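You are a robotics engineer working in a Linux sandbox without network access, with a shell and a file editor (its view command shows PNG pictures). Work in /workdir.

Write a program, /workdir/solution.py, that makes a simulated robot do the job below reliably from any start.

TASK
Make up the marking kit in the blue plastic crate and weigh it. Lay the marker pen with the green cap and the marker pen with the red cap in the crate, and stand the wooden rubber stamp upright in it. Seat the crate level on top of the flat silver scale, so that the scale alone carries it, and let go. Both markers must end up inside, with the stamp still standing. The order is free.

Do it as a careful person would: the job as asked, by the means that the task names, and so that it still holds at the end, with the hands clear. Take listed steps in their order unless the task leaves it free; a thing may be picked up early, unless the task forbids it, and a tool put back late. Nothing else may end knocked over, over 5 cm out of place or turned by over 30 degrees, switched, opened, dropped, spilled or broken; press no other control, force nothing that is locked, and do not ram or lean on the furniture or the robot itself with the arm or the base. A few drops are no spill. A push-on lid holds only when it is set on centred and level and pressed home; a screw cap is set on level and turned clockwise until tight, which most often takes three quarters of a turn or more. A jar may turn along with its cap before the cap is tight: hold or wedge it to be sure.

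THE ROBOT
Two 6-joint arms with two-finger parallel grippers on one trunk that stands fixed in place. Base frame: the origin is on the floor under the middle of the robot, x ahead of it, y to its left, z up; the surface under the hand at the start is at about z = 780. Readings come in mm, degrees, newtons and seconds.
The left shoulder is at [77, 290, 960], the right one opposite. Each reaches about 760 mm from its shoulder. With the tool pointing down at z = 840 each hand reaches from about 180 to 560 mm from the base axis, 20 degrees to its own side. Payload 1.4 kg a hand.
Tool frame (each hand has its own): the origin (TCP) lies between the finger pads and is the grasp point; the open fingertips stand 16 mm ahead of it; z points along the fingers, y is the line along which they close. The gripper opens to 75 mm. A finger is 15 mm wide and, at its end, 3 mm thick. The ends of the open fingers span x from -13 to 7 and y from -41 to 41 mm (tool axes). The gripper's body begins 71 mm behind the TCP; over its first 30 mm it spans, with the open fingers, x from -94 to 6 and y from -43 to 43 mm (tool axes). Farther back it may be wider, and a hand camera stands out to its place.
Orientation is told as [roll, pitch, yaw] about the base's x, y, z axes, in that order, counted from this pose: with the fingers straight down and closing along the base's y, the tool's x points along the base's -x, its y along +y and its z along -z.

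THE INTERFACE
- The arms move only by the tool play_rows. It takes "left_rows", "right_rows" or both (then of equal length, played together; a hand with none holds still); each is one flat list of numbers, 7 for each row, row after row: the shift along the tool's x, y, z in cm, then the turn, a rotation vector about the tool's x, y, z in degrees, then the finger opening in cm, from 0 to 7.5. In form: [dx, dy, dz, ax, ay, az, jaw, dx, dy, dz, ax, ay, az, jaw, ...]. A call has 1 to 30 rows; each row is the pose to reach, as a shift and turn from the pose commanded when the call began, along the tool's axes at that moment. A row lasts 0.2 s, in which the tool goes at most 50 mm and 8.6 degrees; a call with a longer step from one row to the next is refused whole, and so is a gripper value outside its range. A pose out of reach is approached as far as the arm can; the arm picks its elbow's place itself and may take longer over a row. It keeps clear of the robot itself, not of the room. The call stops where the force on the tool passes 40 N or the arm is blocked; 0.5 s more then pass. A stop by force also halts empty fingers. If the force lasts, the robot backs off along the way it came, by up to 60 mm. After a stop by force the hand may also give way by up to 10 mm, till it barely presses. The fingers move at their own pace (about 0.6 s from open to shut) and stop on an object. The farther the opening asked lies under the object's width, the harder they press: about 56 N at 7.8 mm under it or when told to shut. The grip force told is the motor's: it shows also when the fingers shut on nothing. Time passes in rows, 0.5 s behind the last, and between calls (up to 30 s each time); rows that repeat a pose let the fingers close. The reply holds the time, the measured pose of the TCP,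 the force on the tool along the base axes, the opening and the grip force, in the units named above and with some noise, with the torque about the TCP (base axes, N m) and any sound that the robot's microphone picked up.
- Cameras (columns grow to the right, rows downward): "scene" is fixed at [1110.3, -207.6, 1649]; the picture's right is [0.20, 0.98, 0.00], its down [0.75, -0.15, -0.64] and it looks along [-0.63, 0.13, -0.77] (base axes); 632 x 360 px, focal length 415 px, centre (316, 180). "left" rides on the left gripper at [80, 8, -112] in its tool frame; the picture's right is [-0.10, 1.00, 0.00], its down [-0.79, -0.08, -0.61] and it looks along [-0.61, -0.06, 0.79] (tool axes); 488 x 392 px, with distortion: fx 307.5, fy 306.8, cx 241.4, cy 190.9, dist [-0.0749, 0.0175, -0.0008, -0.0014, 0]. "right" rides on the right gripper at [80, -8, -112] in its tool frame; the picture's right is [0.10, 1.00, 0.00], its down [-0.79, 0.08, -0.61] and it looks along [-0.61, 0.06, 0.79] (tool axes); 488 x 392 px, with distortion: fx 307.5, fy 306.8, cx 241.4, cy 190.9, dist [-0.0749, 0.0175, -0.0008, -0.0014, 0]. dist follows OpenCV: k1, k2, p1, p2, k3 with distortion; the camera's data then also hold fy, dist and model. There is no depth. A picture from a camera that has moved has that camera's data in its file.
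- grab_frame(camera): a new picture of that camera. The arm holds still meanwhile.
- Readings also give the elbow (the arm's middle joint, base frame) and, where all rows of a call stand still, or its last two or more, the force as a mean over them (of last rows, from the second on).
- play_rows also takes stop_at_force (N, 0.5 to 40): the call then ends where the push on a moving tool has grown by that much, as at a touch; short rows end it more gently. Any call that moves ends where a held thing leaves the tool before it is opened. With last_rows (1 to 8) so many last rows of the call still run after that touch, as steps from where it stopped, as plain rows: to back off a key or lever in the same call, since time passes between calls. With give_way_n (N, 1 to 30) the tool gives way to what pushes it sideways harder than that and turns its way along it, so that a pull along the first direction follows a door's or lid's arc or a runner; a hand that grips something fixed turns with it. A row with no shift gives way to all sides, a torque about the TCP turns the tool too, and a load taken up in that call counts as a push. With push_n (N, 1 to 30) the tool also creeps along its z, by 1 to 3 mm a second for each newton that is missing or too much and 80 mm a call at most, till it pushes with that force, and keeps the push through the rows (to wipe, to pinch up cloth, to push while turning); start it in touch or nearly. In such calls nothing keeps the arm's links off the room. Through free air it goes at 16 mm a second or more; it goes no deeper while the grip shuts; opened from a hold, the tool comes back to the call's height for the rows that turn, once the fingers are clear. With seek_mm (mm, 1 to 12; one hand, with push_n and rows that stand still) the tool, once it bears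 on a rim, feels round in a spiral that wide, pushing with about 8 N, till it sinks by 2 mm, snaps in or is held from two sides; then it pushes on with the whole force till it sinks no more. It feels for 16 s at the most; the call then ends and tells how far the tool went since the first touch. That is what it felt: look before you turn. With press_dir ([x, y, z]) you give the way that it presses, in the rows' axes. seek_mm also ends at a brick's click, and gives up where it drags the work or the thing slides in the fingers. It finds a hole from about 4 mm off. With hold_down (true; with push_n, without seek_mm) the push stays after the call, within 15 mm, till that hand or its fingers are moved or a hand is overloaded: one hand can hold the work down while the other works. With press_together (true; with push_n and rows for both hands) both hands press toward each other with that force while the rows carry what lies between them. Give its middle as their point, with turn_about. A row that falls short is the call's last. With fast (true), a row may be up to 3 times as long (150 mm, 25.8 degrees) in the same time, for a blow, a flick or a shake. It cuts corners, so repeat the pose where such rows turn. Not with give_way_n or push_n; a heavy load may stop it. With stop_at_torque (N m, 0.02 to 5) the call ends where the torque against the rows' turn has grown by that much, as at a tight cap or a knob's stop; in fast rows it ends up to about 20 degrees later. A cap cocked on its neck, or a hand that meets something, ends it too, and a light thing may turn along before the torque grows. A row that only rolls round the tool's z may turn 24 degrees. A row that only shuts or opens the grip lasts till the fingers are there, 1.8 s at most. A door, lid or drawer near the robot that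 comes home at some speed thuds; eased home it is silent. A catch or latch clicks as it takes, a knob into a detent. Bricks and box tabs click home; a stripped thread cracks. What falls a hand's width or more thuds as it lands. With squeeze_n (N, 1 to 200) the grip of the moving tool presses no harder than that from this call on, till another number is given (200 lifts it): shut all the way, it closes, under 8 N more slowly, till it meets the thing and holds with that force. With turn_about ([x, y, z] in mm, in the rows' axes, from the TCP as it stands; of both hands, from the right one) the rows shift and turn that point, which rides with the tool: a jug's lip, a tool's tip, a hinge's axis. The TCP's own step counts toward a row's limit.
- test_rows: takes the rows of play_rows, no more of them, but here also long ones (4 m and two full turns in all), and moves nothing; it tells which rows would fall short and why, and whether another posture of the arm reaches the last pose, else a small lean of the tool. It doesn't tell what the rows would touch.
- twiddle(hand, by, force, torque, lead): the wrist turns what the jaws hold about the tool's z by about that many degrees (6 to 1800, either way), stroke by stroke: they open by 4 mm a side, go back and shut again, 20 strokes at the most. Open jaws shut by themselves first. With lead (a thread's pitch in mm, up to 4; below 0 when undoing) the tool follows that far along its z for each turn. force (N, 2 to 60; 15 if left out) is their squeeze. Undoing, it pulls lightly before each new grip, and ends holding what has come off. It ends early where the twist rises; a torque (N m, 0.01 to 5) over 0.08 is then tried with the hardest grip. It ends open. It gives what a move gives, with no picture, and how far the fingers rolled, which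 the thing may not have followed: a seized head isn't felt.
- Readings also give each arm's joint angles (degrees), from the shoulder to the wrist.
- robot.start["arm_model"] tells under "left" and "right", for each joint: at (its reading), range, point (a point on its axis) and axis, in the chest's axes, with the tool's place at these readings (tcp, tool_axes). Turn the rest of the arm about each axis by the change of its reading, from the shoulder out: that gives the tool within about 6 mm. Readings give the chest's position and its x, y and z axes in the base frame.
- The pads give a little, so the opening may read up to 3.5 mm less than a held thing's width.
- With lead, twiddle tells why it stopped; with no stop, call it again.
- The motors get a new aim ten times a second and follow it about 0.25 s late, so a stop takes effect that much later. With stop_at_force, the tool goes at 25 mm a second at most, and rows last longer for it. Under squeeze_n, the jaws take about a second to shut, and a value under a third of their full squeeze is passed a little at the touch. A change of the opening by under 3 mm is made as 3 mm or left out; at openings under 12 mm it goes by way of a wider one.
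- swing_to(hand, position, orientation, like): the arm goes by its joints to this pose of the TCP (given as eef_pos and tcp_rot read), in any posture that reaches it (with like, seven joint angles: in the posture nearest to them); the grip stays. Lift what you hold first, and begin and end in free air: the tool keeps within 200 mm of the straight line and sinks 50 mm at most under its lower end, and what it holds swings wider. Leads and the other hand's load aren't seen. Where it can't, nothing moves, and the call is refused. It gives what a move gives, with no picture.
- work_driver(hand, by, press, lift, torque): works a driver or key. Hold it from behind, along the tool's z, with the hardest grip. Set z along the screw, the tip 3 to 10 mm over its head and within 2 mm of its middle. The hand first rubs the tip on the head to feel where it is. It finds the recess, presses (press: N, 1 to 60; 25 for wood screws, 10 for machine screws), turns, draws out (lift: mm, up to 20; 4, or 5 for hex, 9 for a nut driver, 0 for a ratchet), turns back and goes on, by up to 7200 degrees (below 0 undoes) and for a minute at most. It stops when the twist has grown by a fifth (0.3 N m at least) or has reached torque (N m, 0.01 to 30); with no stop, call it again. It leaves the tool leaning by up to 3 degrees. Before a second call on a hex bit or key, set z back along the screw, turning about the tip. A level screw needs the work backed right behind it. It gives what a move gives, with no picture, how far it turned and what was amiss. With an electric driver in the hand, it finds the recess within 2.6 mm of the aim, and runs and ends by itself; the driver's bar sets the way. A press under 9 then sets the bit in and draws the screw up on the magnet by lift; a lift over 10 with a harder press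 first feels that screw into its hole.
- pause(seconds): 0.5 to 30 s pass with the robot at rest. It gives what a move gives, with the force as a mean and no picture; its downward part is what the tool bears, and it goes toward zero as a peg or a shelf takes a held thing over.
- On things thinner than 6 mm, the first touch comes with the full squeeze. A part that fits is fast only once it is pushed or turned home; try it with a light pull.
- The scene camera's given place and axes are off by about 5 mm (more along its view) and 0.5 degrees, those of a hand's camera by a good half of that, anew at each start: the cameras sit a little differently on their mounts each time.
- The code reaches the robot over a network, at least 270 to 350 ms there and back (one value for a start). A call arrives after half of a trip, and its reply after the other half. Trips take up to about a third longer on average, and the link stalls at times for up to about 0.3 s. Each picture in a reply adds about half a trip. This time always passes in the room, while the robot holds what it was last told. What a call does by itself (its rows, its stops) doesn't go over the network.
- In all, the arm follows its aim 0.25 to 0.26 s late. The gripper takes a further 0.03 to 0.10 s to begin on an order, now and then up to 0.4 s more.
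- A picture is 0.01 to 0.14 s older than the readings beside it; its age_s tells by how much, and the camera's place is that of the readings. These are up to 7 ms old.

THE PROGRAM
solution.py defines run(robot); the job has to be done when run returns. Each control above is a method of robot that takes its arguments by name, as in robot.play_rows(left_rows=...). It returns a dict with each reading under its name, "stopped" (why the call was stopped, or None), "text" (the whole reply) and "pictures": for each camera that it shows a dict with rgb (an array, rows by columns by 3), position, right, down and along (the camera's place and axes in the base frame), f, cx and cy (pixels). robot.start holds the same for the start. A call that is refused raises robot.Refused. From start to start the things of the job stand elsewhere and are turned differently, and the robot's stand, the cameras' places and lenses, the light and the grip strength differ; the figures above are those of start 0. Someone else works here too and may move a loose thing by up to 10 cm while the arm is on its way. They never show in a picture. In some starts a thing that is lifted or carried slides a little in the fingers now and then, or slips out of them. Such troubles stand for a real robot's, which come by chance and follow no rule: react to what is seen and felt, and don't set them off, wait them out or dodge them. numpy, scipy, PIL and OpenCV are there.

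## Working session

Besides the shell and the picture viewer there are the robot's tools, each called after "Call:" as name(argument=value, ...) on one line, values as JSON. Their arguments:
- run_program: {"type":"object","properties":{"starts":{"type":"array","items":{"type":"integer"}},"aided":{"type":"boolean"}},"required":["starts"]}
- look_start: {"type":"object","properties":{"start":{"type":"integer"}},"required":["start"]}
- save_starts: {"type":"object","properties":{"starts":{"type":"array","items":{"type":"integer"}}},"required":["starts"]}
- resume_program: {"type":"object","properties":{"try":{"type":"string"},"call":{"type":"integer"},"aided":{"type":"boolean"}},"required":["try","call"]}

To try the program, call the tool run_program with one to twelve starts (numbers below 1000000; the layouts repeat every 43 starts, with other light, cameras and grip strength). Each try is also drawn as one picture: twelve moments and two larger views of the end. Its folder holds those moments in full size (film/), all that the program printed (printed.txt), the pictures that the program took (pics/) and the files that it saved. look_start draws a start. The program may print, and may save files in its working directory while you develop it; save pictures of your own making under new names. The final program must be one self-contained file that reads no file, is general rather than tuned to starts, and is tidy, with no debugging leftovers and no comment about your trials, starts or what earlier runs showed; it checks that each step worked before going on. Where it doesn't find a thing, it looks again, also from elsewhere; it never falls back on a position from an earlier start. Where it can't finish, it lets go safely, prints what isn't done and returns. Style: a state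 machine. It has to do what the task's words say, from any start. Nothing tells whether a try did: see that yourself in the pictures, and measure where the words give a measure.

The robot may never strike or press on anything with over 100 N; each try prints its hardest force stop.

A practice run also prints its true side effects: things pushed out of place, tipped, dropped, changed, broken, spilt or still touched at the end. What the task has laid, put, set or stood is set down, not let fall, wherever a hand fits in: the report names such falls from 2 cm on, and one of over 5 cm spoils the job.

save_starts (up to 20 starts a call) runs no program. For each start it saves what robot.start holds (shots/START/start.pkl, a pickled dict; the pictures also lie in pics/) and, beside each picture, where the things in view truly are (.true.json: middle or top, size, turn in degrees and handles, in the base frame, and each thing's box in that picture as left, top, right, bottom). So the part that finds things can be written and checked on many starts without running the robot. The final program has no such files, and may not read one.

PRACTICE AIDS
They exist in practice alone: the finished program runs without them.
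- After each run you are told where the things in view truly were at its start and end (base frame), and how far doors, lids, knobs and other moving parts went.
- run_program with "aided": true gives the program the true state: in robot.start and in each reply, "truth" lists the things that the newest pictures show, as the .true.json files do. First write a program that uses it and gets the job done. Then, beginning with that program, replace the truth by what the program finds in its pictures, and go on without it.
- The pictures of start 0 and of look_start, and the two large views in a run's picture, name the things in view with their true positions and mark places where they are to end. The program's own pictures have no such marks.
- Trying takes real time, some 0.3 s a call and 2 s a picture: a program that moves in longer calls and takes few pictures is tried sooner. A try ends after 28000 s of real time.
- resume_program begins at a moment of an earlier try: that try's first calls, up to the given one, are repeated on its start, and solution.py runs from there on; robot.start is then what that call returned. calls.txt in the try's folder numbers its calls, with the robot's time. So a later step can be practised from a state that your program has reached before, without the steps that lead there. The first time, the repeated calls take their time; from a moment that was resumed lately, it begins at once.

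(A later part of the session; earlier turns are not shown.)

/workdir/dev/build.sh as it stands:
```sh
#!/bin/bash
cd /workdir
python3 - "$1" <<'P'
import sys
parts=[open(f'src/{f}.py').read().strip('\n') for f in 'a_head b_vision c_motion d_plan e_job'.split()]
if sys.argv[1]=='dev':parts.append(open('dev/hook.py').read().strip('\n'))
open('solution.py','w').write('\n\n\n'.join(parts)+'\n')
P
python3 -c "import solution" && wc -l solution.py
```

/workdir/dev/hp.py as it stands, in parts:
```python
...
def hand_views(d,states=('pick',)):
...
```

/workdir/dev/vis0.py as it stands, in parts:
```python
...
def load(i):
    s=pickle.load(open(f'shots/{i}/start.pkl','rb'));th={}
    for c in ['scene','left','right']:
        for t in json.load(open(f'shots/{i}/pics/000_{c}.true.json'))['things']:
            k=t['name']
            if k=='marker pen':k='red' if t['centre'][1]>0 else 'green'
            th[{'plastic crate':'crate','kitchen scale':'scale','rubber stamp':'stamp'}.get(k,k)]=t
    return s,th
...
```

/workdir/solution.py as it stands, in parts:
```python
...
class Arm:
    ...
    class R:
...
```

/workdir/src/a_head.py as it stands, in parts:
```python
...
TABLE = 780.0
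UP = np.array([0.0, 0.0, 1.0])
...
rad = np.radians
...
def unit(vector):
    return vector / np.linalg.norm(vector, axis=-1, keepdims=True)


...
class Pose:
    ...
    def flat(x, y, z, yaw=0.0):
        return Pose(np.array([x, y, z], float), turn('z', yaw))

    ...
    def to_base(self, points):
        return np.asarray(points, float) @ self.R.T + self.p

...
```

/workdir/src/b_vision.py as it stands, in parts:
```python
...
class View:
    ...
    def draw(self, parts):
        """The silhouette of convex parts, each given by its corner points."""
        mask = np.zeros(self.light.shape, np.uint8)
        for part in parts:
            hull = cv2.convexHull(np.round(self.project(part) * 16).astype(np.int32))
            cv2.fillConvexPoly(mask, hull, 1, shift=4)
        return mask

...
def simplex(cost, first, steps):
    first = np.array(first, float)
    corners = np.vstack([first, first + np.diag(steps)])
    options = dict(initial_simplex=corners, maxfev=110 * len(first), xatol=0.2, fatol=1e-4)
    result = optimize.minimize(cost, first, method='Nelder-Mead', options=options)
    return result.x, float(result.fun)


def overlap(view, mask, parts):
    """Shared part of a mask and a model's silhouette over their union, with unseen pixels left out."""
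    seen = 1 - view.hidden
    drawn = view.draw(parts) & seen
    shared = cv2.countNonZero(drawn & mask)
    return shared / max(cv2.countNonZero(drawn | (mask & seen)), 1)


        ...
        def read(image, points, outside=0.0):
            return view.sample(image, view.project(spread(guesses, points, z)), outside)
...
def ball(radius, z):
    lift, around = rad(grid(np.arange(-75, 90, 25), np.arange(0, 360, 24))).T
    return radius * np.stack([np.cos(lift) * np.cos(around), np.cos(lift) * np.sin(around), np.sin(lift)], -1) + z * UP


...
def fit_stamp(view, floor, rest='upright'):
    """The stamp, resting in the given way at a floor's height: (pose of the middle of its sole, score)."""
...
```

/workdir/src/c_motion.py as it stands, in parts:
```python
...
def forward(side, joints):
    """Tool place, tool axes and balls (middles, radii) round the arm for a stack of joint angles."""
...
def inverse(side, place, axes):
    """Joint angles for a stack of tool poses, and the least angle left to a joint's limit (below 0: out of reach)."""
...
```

Call:
run_program(starts=[0])

```text
start 0: the program ran to its end; ended at 8 s after 4 calls; force stops 0; side effects: none; picture: runs/013_start0/film.png
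truly, at the start (base frame, mm): marker pen middle [373.0, -314.0, 789.0], turned 159.0 degrees; route crate top [616.0, -50.0, 792.0], turned 0.0 degrees; marker pen middle [564.0, 260.0, 789.0], turned -67.0 degrees; rubber stamp middle [397.0, 147.0, 819.0], turned -112.0 degrees; plastic crate middle [616.0, -50.0, 865.0], turned 0.0 degrees; kitchen scale middle [610.0, -350.0, 789.0], turned -92.0 degrees; kitchen scale tare button middle [517.0, -414.0, 799.0], slid to -0.0 (shut 0.0, open 2.0)
truly, at the end (base frame, mm): marker pen middle [373.0, -314.0, 789.0], turned 159.0 degrees; route crate top [616.0, -50.0, 792.0], turned 0.0 degrees; marker pen middle [564.0, 260.0, 789.0], turned -67.0 degrees; rubber stamp middle [397.0, 147.0, 819.0], turned -112.0 degrees; plastic crate middle [616.0, -50.0, 865.0], turned 0.0 degrees; kitchen scale middle [610.0, -350.0, 789.0], turned -92.0 degrees; kitchen scale tare button middle [517.0, -414.0, 799.0], slid to -0.0 (shut 0.0, open 2.0)
truly, parts that move: kitchen scale tare button slides from 0 (shut) to 2 (open) mm: -0 at the start, -0 to -0 on the way, -0 at the end
slack -22.563758074930735
play_rows {'stopped': None, 'clock': 1.7, 'left_eef_pos': [381.3, 153.5, 1008.2], 'left_tcp_rot': [-1.0, -2.1, 0.1], 'left_ft_force': [-3.9, 0.9, -2.5], 'left_torque': [-0.02, -0.2, 0.03], 'left_gripper_width': 75.0, 'left_grip_force': 0.0, 'left_elbow': [188.0, 248.9, 1196.1], 'left hand out of reach, approached as far as the arm can': 'row 5 (row 5: joint 4 at its end (1 is at the shoulder); short by 20.0 mm and 0.0 degrees)'}
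TEXT ['clock: 1.7', 'left hand out of reach, approached as far as the arm can: row 5 (row 5: joint 4 at its end (1 is at the shoulder); short by 20.0 mm and 0.0 degrees)', "left joints allow a turn about the tool's z of: [140.0, -100.0]"]
off [-178.7  -96.5  -31.8] 2.3272776983758203
slack -20.555653792348654
play_rows {'stopped': None, 'clock': 2.8, 'left_eef_pos': [381.7, 153.9, 1008.1], 'left_tcp_rot': [-1.0, -2.2, 0.1], 'left_ft_force': [-4.9, 1.3, -3.0], 'left_torque': [-0.05, -0.12, -0.02], 'left_gripper_width': 75.0, 'left_grip_force': 0.1, 'left_elbow': [188.0, 248.9, 1196.1], 'left hand out of reach, approached as far as the arm can': 'row 1 (row 1: joint 4 at its end (1 is at the shoulder); short by 15.0 mm and 0.0 degrees)'}
TEXT ['clock: 2.8', 'left hand out of reach, approached as far as the arm can: row 1 (row 1: joint 4 at its end (1 is at the shoulder); short by 15.0 mm and 0.0 degrees)', "left joints allow a turn about the tool's z of: [140.0, -100.0]"]
off [-258.3  -96.1  -51.9] 2.417857714435977
slack -22.563758074930735
play_rows {'stopped': None, 'clock': 4.7, 'left_eef_pos': [299.0, 157.2, 986.7], 'left_tcp_rot': [-0.4, -0.3, 0.0], 'left_ft_force': [5.3, -1.4, 2.3], 'left_torque': [0.04, 0.07, -0.05], 'left_gripper_width': 75.0, 'left_grip_force': 0.1, 'left_elbow': [115.8, 272.1, 1220.0]}
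TEXT ['clock: 4.7', "left joints allow a turn about the tool's z of: [150.0, -90.0]"]
off [-261.   -92.8  -53.3] 0.4999996344584987
slack -12.594913492069892
play_rows {'stopped': None, 'clock': 7.4, 'left_eef_pos': [142.6, 154.6, 986.7], 'left_tcp_rot': [-1.1, -0.6, 0.1], 'left_ft_force': [3.7, 0.2, 2.0], 'left_torque': [-0.04, 0.03, -0.04], 'left_gripper_width': 75.0, 'left_grip_force': 0.0, 'left_elbow': [18.0, 348.0, 1210.0]}
TEXT ['clock: 7.4', "left joints allow a turn about the tool's z of: [190.0, -70.0]"]
off [-257.4  -95.4  -53.3] 1.256517658634469
```

```bash
cd /workdir; dev/build.sh dev; cat dev/hp.py dev/collect.py; ls dev; sed -n 1,12p runs/012_start12/log.txt | cut -c1-150; awk '/^pick #45/{f=1} f' runs/012_start12/log.txt | head -48 | cut -c1-150
```

```text
1457 solution.py
import glob,re,os
exec(open('dev/vis0.py').read())
for f in 'a_head b_vision c_motion d_plan'.split():exec(open(f'src/{f}.py').read())
def hand_views(d,states=('pick',)):
    files=sorted(f for f in glob.glob(d+'/pics/*.png') if not os.path.basename(f).startswith('000'))
    k=-1;state='';w=75;out=[];lines=open(d+'/log.txt').read().split('\n')
    for n,l in enumerate(lines):
        if re.match('[a-z]',l):state=l
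        m=re.search(r' w ([\d.]+)$',l)
        if m:w=float(m[1])
        if ' pic ' in l:k+=1
        m=re.match(r'   spot (\w+) ([\d.]+).*true \[(.*)\] tilt',l)
        if m and state.split()[0] in states and 'scene' not in files[k]:
            side='left' if 'left' in files[k] else 'right';v=View(pic(files[k]))
            ax=np.array([[-.1*SIDES[side],1,0],[-.79,-.08*SIDES[side],-.61],[-.61,-.06*SIDES[side],.79]]).T
            tool=v.pose@Pose(np.array([80,8*SIDES[side],-112.]),Rotation.from_matrix(ax).as_matrix()).inverse()
            finger=np.vstack([grid([-9,8],[-1.5,5],[17]),grid([-45,6],[-1.5,30],[-60])])+[0,w/2,0]
            v.hidden=v.draw([tool.to_base(p) for p in [finger,finger*[1,-1,1],grid([-95,6],[-68,68],[-59,-110])]])
            end=[x for x in lines[n:n+9] if re.search(r'n=4 at .* w (1\d|2\d|3[0-5])',x)]
            out.append(dict(file=files[k],view=v,tool=tool,name=m[1],true=np.array(m[3].split(),float),state=state,end=re.search(r'at \S+ \S+ (\d+)\] off \S+ \S+ (\S+)\].* w (.*)',end[0]).groups() if end else ''))
    return out
exec(open('dev/hp.py').read())
import os
D=pickle.load(open('dev/hand.pkl','rb')) if os.path.exists('dev/hand.pkl') else {}
for d in sorted(glob.glob('runs/0[0-9][0-9]_*')):
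    if d<'runs/008' or d in D or not os.path.exists(d+'/log.txt'):continue
    D[d]=[]
    for h in hand_views(d,('pick','search','set_down','check_kit')):
        v=h['view'];pen=h['name']!='stamp';floor=h['true'][2]-(9 if pen else 39)
        if floor<770:continue
        p,s=fit_pen(v,h['name'],floor) if pen else fit_stamp(v,floor)
        if s<0.75:continue
        side='left' if 'left' in h['file'] else 'right'
        D[d].append(dict(side=side,tool=(h['tool'].p,h['tool'].R),cam=v.pose.p,est=p.p+UP*39*(not pen),true=h['true'],state=h['state'].split()[0],name=h['name']))
pickle.dump(D,open('dev/hand.pkl','wb'));print(sum(map(len,D.values())))
build.sh
collect.py
e1.py
ed.py
hand.pkl
hook.py
hp.py
kin.py
lay.py
lib0.py
m0.png
m1.png
m2.png
mont.py
s.sh
t.py
tp.py
tv.pkl
tv.py
v.png
vis0.py
begin #0 t=0 
   crate [694.0 51.6 0.3 0.0] err [-3 2 0] -0.7 tilt 0
survey #0 t=0 
   #1 l n=13 at [214 429 1066] off [0 -0 1] [-0 0 0] F [2 0 2] w 75.1
   #3 r n=16 at [213 -429 1066] off [-1 -0 1] [0 0 -0] F [2 0 3] w 75.1
   #5 pic scene
   crate [694.0 51.6 0.3 0.0] err [-3 2 0] -0.7 tilt 0
   fit_plate [665 -288 780] -7 0.45 true [666 -293 789]
   fit_plate [762 -505 780] 2 0.66
   spot green 0.46 [396 -342 789] yaw -168 up 1.0 err [-9 -4] 5 | true [405 -338 789] tilt 0
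   spot red 0.99 [711 278 789] yaw -12 up 1.0 err [-6 -1] -1 | true [717 279 789] tilt 0
   spot stamp 0.75 [456 344 780] yaw 124 up 1.0 err [-5 -8] -2 | true [461 352 819] tilt 0
pick #45 t=96 stamp
   plan cost 2.0 tilt 31 into=True tool [455 342 837] l
   #46 l n=2 at [214 428 1064] off [-0 -1 -0] [-0 0 0] F [0 0 -0] w 75.1
   #47 l n=12 at [424 328 901] off [1 2 4] [-0 -0 -0] F [-0 0 2] w 75.1
   #48 pic left
   spot stamp 0.84 [482 365 780] yaw 124 up 1.0 err [21 13] -2 | true [461 352 819] tilt 0
   #49 l n=4 at [462 354 862] off [-4 -1 1] [0 0 0] F [-4 -1 0] w 75.1
      nudge miss [-4.6 -2.3 -2.8]
   #50 pic left
   spot stamp 0.90 [475 366 780] yaw 124 up 1.0 err [14 14] -2 | true [461 352 819] tilt 0
   #51 l n=2 at [468 360 852] off [-3 -2 1] [0 0 0] F [-6 -2 0] w 75.1
      nudge miss [1.2 -1.0 0.3]
   #52 l n=3 at [474 365 836] off [-3 -2 0] [0 1 0] F [-5 -2 1] w 75.1
      nudge miss [-0.5 0.1 -0.6]
   #53 l n=4 at [480 366 838] off [2 -1 3] [0 -1 0] F [-1 0 1] w 22.9
   !! Setback('the fingers did not get the stamp (23 mm)')
recover #53 t=120 
   #54 l n=2 at [480 366 838] off [2 -0 3] [0 -1 0] F [-2 -1 0] w 49.9
   #55 l n=6 at [465 361 878] off [-3 1 -8] [-0 1 -0] F [2 1 -3] w 49.9
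survey #55 t=123 
   #56 l n=29 at [214 432 1062] off [0 2 -3] [-0 0 0] F [0 0 -2] w 49.9
   #58 pic scene
   crate [575.2 50.7 -3.8 0.0] err [-3 1 0] -0.8 tilt 0
   fit_plate [665 -288 780] -7 0.48 true [666 -293 789]
   fit_plate [762 -505 780] 2 0.66
   spot red 0.99 [711 278 789] yaw -12 up 1.0 err [-6 -1] -1 | true [717 279 789] tilt 0
   spot stamp 0.73 [457 340 780] yaw 129 up 1.0 err [-7 -10] 2 | true [464 350 819] tilt 0
choose #58 t=131 
choose_thing #58 t=131 
pick #58 t=131 stamp
   plan cost 1.9 tilt 30 into=True tool [456 340 837] l
   #59 l n=2 at [215 430 1063] off [1 1 -2] [-0 0 -0] F [-0 0 -3] w 74.9
   #60 l n=16 at [427 323 902] off [1 0 5] [-0 -1 0] F [-3 1 0] w 74.9
   #61 pic left
   spot stamp 0.84 [484 360 780] yaw 125 up 1.0 err [20 10] -2 | true [464 350 819] tilt 0
   #62 l n=4 at [465 350 860] off [-4 -0 -0] [-0 0 0] F [-5 -0 0] w 74.9
      nudge miss [-4.6 -1.0 -5.1]
   #63 pic left
   spot stamp 0.88 [479 361 780] yaw 125 up 1.0 err [15 11] -2 | true [464 350 819] tilt 0
   #64 l n=2 at [475 356 854] off [1 -1 3] [0 -0 0] F [5 -1 1] w 74.9
      nudge miss [4.3 -0.0 2.9]
   #65 l n=4 at [477 361 839] off [0 -0 5] [0 -0 0] F [-1 -1 1] w 74.9
      nudge miss [-0.7 0.5 2.2]
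   #66 l n=4 at [476 361 836] off [-1 0 2] [-0 -0 0] F [0 0 1] w 27.4
   #67 l n=6 at [457 350 880] off [-0 0 -6] [-0 1 -0] F [3 0 -3] w 27.4
carry #67 t=158 
   #68 l n=21 at [587 90 1029] off [-1 -0 2] [0 -0 -0] F [2 -2 2] w 27.4
   #69 pic scene
```

```bash
cd /workdir; cat > dev/t.py <<'E'
exec(open('dev/hp.py').read())
ims=[]
for d in sorted(glob.glob('runs/009*')+glob.glob('runs/012*')):
    for h in hand_views(d):
        if h['name']!='stamp' or h['true'][2]>822:continue
        v=h['view'];p,s=fit_stamp(v,TABLE)
        if p is None:continue
        wood=(v.colour['wood']>0.5).astype(np.uint8)&v.draw([p.p+ball(65,35)])
        ray=p.p+35*UP-v.pose.p
        def pose(u):return Pose.flat(*(p.p+[u[0],u[1],0]+u[3]*ray/np.linalg.norm(ray)),p.yaw+rad(u[2]))
        c=lambda u:-overlap(v,wood,[pose(u).to_base(q) for q in STAMP_PARTS])
        u,val=simplex(c,[0,0,0,0],[3,3,5,-12]);u,val=simplex(c,u,[2,2,3,5])
        tilt=np.degrees(np.arccos(-h['tool'].R[2,2]));va=np.degrees(np.arccos(-ray[2]/np.linalg.norm(ray)))
        q=pose(u)
        print(d[5:],'tilt %2.0f view %2.0f d %3.0f'%(tilt,va,np.linalg.norm(ray)),'plane',np.round(p.p+39*UP-h['true']),'%.2f'%s,'free',np.round(q.p+39*UP-h['true']),'%.2f'%-val,'dr %.0f'%u[3],h['end'])
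E
python3 dev/t.py
```

```text
009_start0 tilt 12 view 15 d 223 plane [ 1. -6.  0.] 0.89 free [ 2. -6. -2.] 0.89 dr 2 
009_start0 tilt 13 view 19 d 198 plane [ 0. -8.  0.] 0.95 free [ 0. -8.  0.] 0.95 dr -0 ('836', '3', '29.0')
009_start0 tilt  8 view 24 d 223 plane [ 3. -5.  0.] 0.87 free [ 3. -5. -0.] 0.87 dr 0 
009_start0 tilt  8 view 27 d 189 plane [-0. -6.  0.] 0.89 free [ 1. -5. -2.] 0.89 dr 2 ('838', '4', '29.5')
009_start10 tilt 27 view 23 d 229 plane [8. 3. 0.] 0.94 free [7. 5. 3.] 0.96 dr -4 
009_start10 tilt 26 view 25 d 194 plane [7. 7. 0.] 0.94 free [7. 7. 0.] 0.94 dr -0 ('831', '-1', '26.9')
009_start2 tilt 29 view  3 d 221 plane [-4.  4.  0.] 0.91 free [-4.  4. -5.] 0.93 dr 5 
009_start2 tilt 30 view  2 d 192 plane [-4.  3.  0.] 0.87 free [ -2.   3. -14.] 0.92 dr 14 ('840', '2', '29.9')
009_start3 tilt 21 view  6 d 223 plane [-1. -4.  0.] 0.95 free [-1. -4. -5.] 0.95 dr 5 
009_start3 tilt 22 view  8 d 188 plane [-2.  0.  0.] 0.93 free [-2. -0. -2.] 0.94 dr 2 ('838', '4', '29.1')
012_start0 tilt 29 view  7 d 226 plane [-4. -0.  0.] 0.90 free [-4. -0.  0.] 0.90 dr -0 
012_start0 tilt 30 view  2 d 188 plane [-6. -3.  0.] 0.90 free [-6. -3.  1.] 0.90 dr -1 ('840', '1', '29.9')
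012_start12 tilt 31 view 55 d 239 plane [21. 13.  0.] 0.84 free [16. 11.  5.] 0.86 dr -9 
012_start12 tilt 30 view 55 d 175 plane [14. 14.  0.] 0.90 free [13. 13.  1.] 0.90 dr -2 ('838', '3', '22.9')
012_start12 tilt 31 view 54 d 239 plane [20. 10.  0.] 0.84 free [14.  6.  6.] 0.86 dr -10 
012_start12 tilt 29 view 54 d 174 plane [15. 11.  0.] 0.88 free [15. 11.  0.] 0.88 dr -0 ('836', '2', '27.4')
012_start17 tilt 18 view 21 d 224 plane [-4. -2.  0.] 0.93 free [-4. -2. -0.] 0.93 dr 0 
012_start17 tilt 18 view 24 d 185 plane [-3. -2.  0.] 0.89 free [ 0. -2. -5.] 0.90 dr 5 ('836', '1', '28.9')
012_start18 tilt 21 view  6 d 223 plane [-7. -7.  0.] 0.93 free [-7. -7.  0.] 0.93 dr -0 
012_start18 tilt 21 view 12 d 190 plane [-5. -4.  0.] 0.92 free [-6. -5.  5.] 0.93 dr -5 ('836', '1', '28.6')
012_start2 tilt 29 view  2 d 224 plane [-4.  4.  0.] 0.91 free [-4.  4. -7.] 0.93 dr 7 
012_start2 tilt 30 view  2 d 191 plane [-3.  3.  0.] 0.87 free [ -4.   2. -11.] 0.93 dr 11 ('838', '4', '29.9')
012_start7 tilt 31 view  8 d 226 plane [-6. -1.  0.] 0.85 free [-6. -2. -8.] 0.86 dr 8 
012_start7 tilt 31 view  6 d 190 plane [-8. -5.  0.] 0.85 free [-8. -6. -8.] 0.87 dr 8 ('840', '3', '29.4')
```

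```bash
cd /workdir; python3 dev/collect.py; cat > dev/droop.py <<'E'
exec(open('dev/hp.py').read())
D=pickle.load(open('dev/hand.pkl','rb'))
R=[dict(r,run=d) for d in D for r in D[d] if r['state'] in('pick','search','set_down')]
def feats(side,q):
    # gravity levers about joints 2..5 by numeric derivative of heights of hand mass and forearm mass
    def H(q):
        p,a,(m,_)=forward(side,q);hand=p+a@[-35,0,-120];return np.array([hand[2],m[1][2],m[2][2]])
    J=np.array([(H(q+1e-4*e)-H(q-1e-4*e))/2e-4 for e in np.eye(6)])
    return J
for r in R:
    r['T']=Pose(*r['tool']);r['q']=inverse(r['side'],*r['tool'])[0];r['J']=feats(r['side'],r['q'])
def err(c,r):
    dq=-(r['J']@[1,c[4],0])*np.array([0,c[0],c[1],c[2],c[3],0])*1e-5
    p,a,_=forward(r['side'],r['q']+dq);C=Pose(p,a)@r['T'].inverse()
    cam=C.to_base(r['cam']);ray=C.R@(r['est']-r['cam'])
    e=cam+ray*(r['true'][2]-cam[2])/ray[2]
    return (e-r['true'])[:2],(p-r['T'].p),np.degrees(dq)
def res(c):return np.concatenate([err([*c,0.6],r)[0] for r in R])
print(len(R),'before',np.sqrt((res([0]*4)**2).mean()))
s=optimize.least_squares(res,[0,0,0,0],loss='soft_l1',f_scale=6);print(s.x,np.sqrt((res(s.x)**2).mean()))
rows=[]
for r in R:
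    ray=unit(r['est']-r['cam']);va=np.degrees(np.arccos(-ray[2]));h=unit(ray[:2]);e0=err([0]*5,r)[0];e1,dp,dq=err([*s.x,.6],r)
    rows.append((va,e0@h,e1@h,np.cross(h,e0),np.cross(h,e1),np.degrees(np.arccos(-r['T'].R[2,2])),dp[2],r['run'][5:],r['name']))
A=np.array([x[:7] for x in rows])
for lo,hi in((0,15),(15,30),(30,45),(45,58),(58,90)):
    m=(A[:,0]>=lo)&(A[:,0]<hi);print(lo,m.sum(),'along mean/sd',A[m,1].mean().round(1),A[m,1].std().round(1),'->',A[m,2].mean().round(1),A[m,2].std().round(1),'cross',A[m,3].std().round(1),A[m,4].std().round(1),'dz',A[m,6].mean().round(1))
for x in rows:
    if x[0]>56:print(np.round(x[:7]),x[7:])
E
python3 dev/droop.py 2>&1 | grep -v Warn
```

```text
136
  rows.append((va,e0@h,e1@h,np.cross(h,e0),np.cross(h,e1),np.degrees(np.arccos(-r['T'].R[2,2])),dp[2],r['run'][5:],r['name']))
  rows.append((va,e0@h,e1@h,np.cross(h,e0),np.cross(h,e1),np.degrees(np.arccos(-r['T'].R[2,2])),dp[2],r['run'][5:],r['name']))
124 before 9.048286447235911
[ 2.59898426 -1.91632193 28.15139955  7.05825353] 6.72435982089402
0 24 along mean/sd 0.1 6.2 -> -1.0 5.6 cross 5.8 5.3 dz -5.2
15 51 along mean/sd 1.6 5.3 -> -0.9 4.3 cross 4.0 3.9 dz -5.2
30 21 along mean/sd 10.1 7.2 -> 3.5 6.0 cross 3.6 3.4 dz -6.5
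45 17 along mean/sd 15.2 11.7 -> 3.5 10.5 cross 3.6 3.7 dz -7.0
58 11 along mean/sd 18.4 13.9 -> -2.3 18.9 cross 2.5 2.1 dz -8.0
[60.  4. -2.  1.  2. 31. -4.] ('009_start0', 'red')
[ 65.  30.  -1.   1.   3.  38. -10.] ('009_start10', 'red')
[ 62.  28.  -1.   0.   2.  40. -11.] ('009_start10', 'red')
[60. 23. 13.  5.  4. 38. -5.] ('009_start10', 'red')
[ 64.   2. -28.  -1.  -1.  38. -10.] ('012_start12', 'red')
[ 63.   1. -28.   2.   1.  39. -11.] ('012_start12', 'red')
[ 69.   5. -33.  -1.  -2.  38. -12.] ('012_start12', 'red')
[65. 47. 31.  5.  4. 39. -7.] ('012_start12', 'red')
[62. 16. 10. -2. -1. 37. -3.] ('012_start2', 'green')
[67. 17.  8.  2.  4. 38. -3.] ('012_start2', 'green')
[ 59.  28.   5.   5.   2.  38. -11.] ('012_start2', 'green')
```

```bash
cd /workdir; awk '/^pick #54/{f=1} f' runs/012_start0/log.txt | head -34 | cut -c1-150; python3 - <<'E'
import glob
fs=sorted(glob.glob('runs/012_start0/pics/*left.png'));print(fs)
E
```

```text
pick #54 t=123 red
   plan cost 2.8 tilt 17 into=True tool [569 248 795] l
   #55 l n=2 at [215 428 1065] off [1 -1 0] [-0 -0 -0] F [1 0 2] w 50.0
   #56 l n=20 at [552 264 866] off [-2 3 3] [0 -0 0] F [-6 -1 0] w 50.0
   #57 pic left
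   spot red 0.90 [574 252 789] yaw -72 up 1.0 err [10 -8] -5 | true [564 260 789] tilt 0
   #58 l n=3 at [575 244 828] off [1 5 5] [0 -0 0] F [-7 1 -2] w 50.0
      nudge miss [2.5 1.3 1.8]
   #59 pic left
   spot red 0.82 [573 241 789] yaw -70 up 1.0 err [9 -19] -3 | true [564 260 789] tilt 0
   #60 l n=3 at [577 228 815] off [3 3 9] [-0 -1 -0] F [-1 1 1] w 50.0
      nudge miss [2.4 -1.8 3.2]
   #61 l n=4 at [577 224 802] off [2 1 19] [-0 -1 -0] F [-3 2 5] w 50.0
      nudge miss [-0.8 -1.8 10.3]
   #62 l n=4 at [569 222 801] off [-6 -1 17] [-1 1 0] F [-4 2 6] w 17.2
   #63 l n=8 at [558 230 842] off [-3 -1 -12] [0 1 0] F [-3 0 -3] w 17.2
carry #63 t=148 
   #64 l n=20 at [472 -97 1021] off [1 1 8] [-1 -1 -0] F [-6 6 -2] w 17.0
   #65 pic scene
   crate [494.4 -61.2 -3.8 0.0] err [-4 -3 0] -0.8 tilt 0
   held: model [19 -1 7] true [52 -2 2] tilt 65
   #66 l n=7 at [382 -90 864] off [2 0 6] [-1 -1 -0] F [6 -6 2] w 17.0
set_down #66 t=157 
   plan cost 1.8 tilt 17 at [-120 -22 21]
   #67 l n=4 at [379 -91 830] off [1 -1 10] [-1 -1 0] F [4 -3 3] w 17.0
      nudge miss [-0.8 -0.8 4.0]
   #68 l n=5 at [380 -90 816] off [1 -0 14] [-0 -0 0] F [8 -8 4] w 17.0
      nudge miss [0.2 0.4 3.9]
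   #69 l n=2 at [371 -92 819] off [-9 -2 16] [-1 1 -0] F [1 -2 6] w 41.8
   #70 l n=7 at [372 -92 867] off [2 -1 4] [-0 -1 -0] F [4 -5 1] w 42.0
   #71 pic left
   spot red 0.73 [375 -73 801] yaw -77 up 1.0 err [6 -29] -4 | true [369 -44 800] tilt 54
survey #71 t=165 
   #73 l n=32 at [216 430 1069] off [2 1 4] [0 -0 -1] F [1 -0 2] w 42.0
['runs/012_start0/pics/000_left.png', 'runs/012_start0/pics/009_left.png', 'runs/012_start0/pics/073_left.png', 'runs/012_start0/pics/076_left.png', 'runs/012_start0/pics/090_left.png', 'runs/012_start0/pics/099_left.png', 'runs/012_start0/pics/101_left.png', 'runs/012_start0/pics/116_left.png']
```

```bash
cd /workdir; cat >> dev/droop.py <<'E'
print('---')
def err2(c,r):
    q=r['q'];dip=q[1]+q[2]+q[3]-np.pi/2
    dq=np.radians([0,c[1],0,c[0]*np.cos(dip),c[2]*np.cos(q[4])*np.sin(dip),0])
    p,a,_=forward(r['side'],q+dq);C=Pose(p,a)@r['T'].inverse()
    cam=C.to_base(r['cam']);ray=C.R@(r['est']-r['cam'])
    return (cam+ray*(r['true'][2]-cam[2])/ray[2]-r['true'])[:2]
for m in ([1,0,0],[1,1,0],[1,0,1],[1,1,1]):
    f=lambda c:np.concatenate([err2(c*m,r) for r in R])
    s=optimize.least_squares(f,np.zeros(3),loss='soft_l1',f_scale=6);print(m,(s.x*m).round(2),np.sqrt((f(s.x)**2).mean()).round(2),np.abs(f(s.x)).mean().round(2))
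E
python3 dev/droop.py 2>&1 | sed -n '/---/,$p'; cat dev/tp.py | head -50; cat dev/lay.py | head -30
```

```text
---
[1, 0, 0] [4.06 0.   0.  ] 7.43 5.0
[1, 1, 0] [1.98 0.6  0.  ] 6.83 4.73
[1, 0, 1] [4.05 0.   2.43] 6.95 4.87
[1, 1, 1] [2.33 0.49 1.54] 6.67 4.69
import time,sys
exec(open('dev/vis0.py').read())
for f in 'a_head b_vision c_motion d_plan'.split():exec(open(f'src/{f}.py').read())
def tl(c):
    if not np.isfinite(c.cost):return ' --------- '
    return '%4.1f/%2.0f/%4.0f'%(c.cost,np.degrees(np.arccos(-c.tool.R[2,2])),np.degrees(inverse(side,c.tool.p,c.tool.R)[0][5]))
for i in range(29):
    s,th=load(i);t0=time.time()
    P=lambda k,z,o=0:Pose.flat(*th[k]['centre'][:2],z,rad(th[k]['yaw']+o))
    stand=np.array([*th['crate']['centre'][:2],wrap(rad(th['crate']['yaw']),np.pi),0]);crate=crate_pose(stand);scale=P('scale',780,90)
    T=[Thing('green',P('green',789)),Thing('red',P('red',789)),Thing('stamp',P('stamp',780))]
    fixed=[Box.standing(scale,SCALE_HALF,18),Box(Pose(np.array([60,0,865.])),np.array([110,440,30.]))]
    loc=grid(np.arange(-150,61,20),np.arange(-100,101,20),[12]);spots=crate.to_base(loc);out=''
    for t in T:
        side='right' if t.name=='green' else 'left'
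        boxes=fixed+crate_walls(crate)+[u.box() for u in T if u is not t]
        g=plan_transfer(side,t,spots,np.zeros(len(spots)),boxes)
        out+=t.name[0]+' '+tl(g)
        if np.isfinite(g.cost):
            d=plan_set_down(side,t,g.tool.inverse()@g.thing,spots,np.zeros(len(spots)),boxes);t.pose=d.thing;out+=' >'+tl(d)+'(%4.0f%4.0f) '%tuple(crate.to_local(d.thing.p)[:2])
        else:
            gs=(pen_grasps if t.is_pen else stamp_grasps)(side,t.pose,boxes);out+=' G'+tl(min(gs,key=lambda c:c.cost))
            out+=' R'+tl(plan_rake(side,t,boxes)[0]) if t.is_pen else ''
    side='right';seat=seat_for_crate(scale,[],stand[2]);g=plan_crate_grip(side,stand,seat,scale,fixed)
    print('%2d'%i,out,'| C %.1f d=%.0f %.0f'%(g.cost,g.tool.p[0],np.degrees(np.arccos(-g.tool.R[2,2]))),'%.0fs'%(time.time()-t0))
import json,pickle,glob,numpy as np
for i in range(30):
    s=pickle.load(open(f'shots/{i}/start.pkl','rb'))
    th={}
    for c in ['scene','left','right']:
        for t in json.load(open(f'shots/{i}/pics/000_{c}.true.json'))['things']:
            th[(t['name'],tuple(t.get('centre',t.get('top'))))]=t
    print(i,'cam',s['pictures']['scene']['position'],s['pictures']['scene']['f'],'L',s['left_eef_pos'],'R',s['right_eef_pos'],s['chest position'])
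    for k,t in sorted(th.items()):
        if k[0] in('route crate',):continue
        print('    ',k[0],k[1],t.get('size'),t.get('yaw'),t.get('foot_top_z'))
```

```bash
cd /workdir; cp -r src dev/src_v012; python3 - <<'E'
import sys;sys.path.insert(0,'dev')
from ed import Ed
print(open('dev/ed.py').read())
E
python3 - <<'E'
import pickle
s=pickle.load(open('/workdir/shots/0/start.pkl','rb'))
for j in s['arm_model']['left']['joints'] if 'joints' in s['arm_model']['left'] else s['arm_model']['left']: print(j)
E
```

```text
class Ed:
    def __init__(s,p):s.p='/workdir/'+p;s.s=open(s.p).read()
    def rep(s,a,b):
        assert s.s.count(a)==1,(s.s.count(a),a)
        s.s=s.s.replace(a,b);s.save();return s
    def cut(s,a,b,new):
        i=s.s.index(a);j=s.s.index(b,i+1) if b else len(s.s);s.s=s.s[:i]+new+s.s[j:];s.save();return s
    def save(s):open(s.p,'w').write(s.s)

at
range
point
axis
slides
tcp
tool_axes
```

```bash
cd /workdir; cat runs/012_start{0,12,17,18,2}/log.txt | grep -E "^   #[0-9]+ [lr] n=" | sed -E 's/.*off \[([^]]*)\] \[([^]]*)\].*/\1 \2/' | awk '{d=sqrt($1*$1+$2*$2+$3*$3); a=sqrt($4*$4+$5*$5+$6*$6); if(d>22||a>7) printf "%d/%d ", d,a}'; echo; awk '/^grip_crate #97/{f=1} f' runs/012_start0/log.txt | head -60 | cut -c1-140
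```

```text
22/4 24/4 26/5 25/5 25/0 25/1 27/3 26/4 25/4 26/5 27/6 25/5 23/3 25/4 27/5 24/5 29/6 26/4 22/3 157/141 34/7 31/6 27/5 35/7 36/8 29/7 24/6 
grip_crate #97 t=227 
   goal [601 -326 0 0]
   plan_crate_grip 0.6 [-40 -144 145] tilt 30
   #98 r n=2 at [215 -430 1065] off [1 -1 0] [-0 -0 0] F [0 0 -0] w 74.9
   #99 r n=15 at [426 -196 993] off [-2 -4 0] [0 0 0] F [-1 -1 -1] w 74.9
   #100 pic scene
   crate [494.1 -62.1 -3.4 0.0] err [-4 -4 0] -0.4 tilt 0
   #101 pic right
   fit_rim [0.0 4.4 0.0] -0.5 0.88
   #102 r n=3 at [435 -195 977] off [-0 -1 5] [0 -0 0] F [1 1 3] w 74.9
      nudge miss [1.8 2.9 4.9]
   #103 r n=5 at [441 -197 942] off [0 1 5] [0 -1 0] F [-4 -1 0] w 74.9
      nudge miss [0.3 1.8 -0.3]
   #104 r n=3 at [446 -200 924] off [1 0 3] [0 -0 -0] F [-4 0 -1] w 74.9
      nudge miss [0.5 -0.6 -1.5]
   #105 r n=4 at [446 -198 922] off [0 2 2] [0 -0 0] F [1 1 2] w 10.2
   #106 pic scene
   crate [493.3 -64.0 -2.4 0.0] err [-5 -6 0] 0.6 tilt 0
raise_crate #106 t=244 
   #107 r n=12 at [446 -165 970] off [-0 5 -2] [3 0 -0] F [-6 -5 -4] w 9.8
   #108 pic scene
   crate [497.0 -56.2 -2.8 11.0] err [-1 -3 3] 1.2 tilt 10 scale [610 -350] stamp 10
draw_crate #108 t=248 
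   #109 r n=10 at [474 -220 965] off [0 20 -11] [4 1 2] F [0 3 -6] w 9.8
   #110 pic scene
   crate [517.7 -102.6 1.1 11.0] err [0 -3 6] 0.1 tilt 9 scale [610 -350] stamp 9
   #111 r n=10 at [499 -296 971] off [-1 14 -13] [3 1 2] F [-10 1 -9] w 9.8
   #112 pic scene
   crate [539.7 -179.8 0.4 11.0] err [-3 -1 2] 0.4 tilt 10 scale [610 -350] stamp 10
   #113 r n=10 at [525 -363 969] off [-4 17 -17] [3 2 3] F [-7 2 -8] w 9.8
   #114 pic scene
   crate [569.0 -249.4 1.4 11.0] err [-0 -5 3] 1.4 tilt 10 scale [610 -350] stamp 10
   #115 r n=11 at [554 -438 969] off [-4 19 -18] [2 3 4] F [-12 6 -10] w 9.8
   #116 pic scene
   crate [598.6 -314.7 1.3 8.3] err [0 -2 2] 1.3 tilt 7 scale [610 -350] stamp 7
lower_crate #116 t=263 
   #117 r n=10 at [556 -460 952] off [-4 19 -17] [3 3 4] F [-14 7 -10] w 9.8
   #118 pic scene
   crate [599.1 -318.0 -0.5 3.0] err [-2 1 -1] -0.5 tilt 2 scale [610 -350] stamp 2
   #119 r n=6 at [558 -479 945] off [-3 13 -13] [1 2 3] F [5 -1 -2] w 9.8
   #120 pic scene
   crate [603.4 -330.8 -1.4 0.0] err [-3 2 -2] -0.4 tilt 1 scale [610 -350] stamp 1
   #121 r n=2 at [558 -479 943] off [-2 10 -10] [1 2 3] F [7 -2 1] w 9.8
   #122 pic scene
   crate [603.4 -330.8 -1.3 0.0] err [-2 3 0] -0.3 tilt 0 scale [610 -350] stamp 0
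   #123 r n=3 at [557 -478 942] off [-0 1 -1] [0 -0 0] F [-1 0 -1] w 9.8
   #124 r n=2 at [558 -477 942] off [0 2 -1] [0 -0 0] F [-0 -0 -1] w 74.8
   #125 r n=7 at [542 -477 1016] off [0 1 6] [-0 -1 -0] F [5 -1 3] w 74.8
survey #125 t=277 
   #126 r n=14 at [214 -429 1066] off [0 0 1] [0 0 0] F [3 -1 4] w 74.8
   #128 pic scene
   crate [604.4 -331.6 -1.0 0.0] err [-1 2 0] 0.0 tilt 0
   fit_plate [770 -558 780] 2 0.08 true [610 -350 789]
choose #128 t=282 
check_kit #128 t=282 
   #129 pic scene
   spot green 0.90 [590 -342 819] yaw -42 up 1.0 err [-3 1] -0 | true [593 -343 818] tilt 145
   spot red 0.99 [475 -322 819] yaw -71 up 1.0 err [-1 1] -0 | true [476 -323 818] tilt 54
   spot stamp 0.60 [611 -252 810] yaw 24 up 1.0 err [-1 -1] -11 | true [612 -251 849] tilt 0
survey #129 t=282 
```

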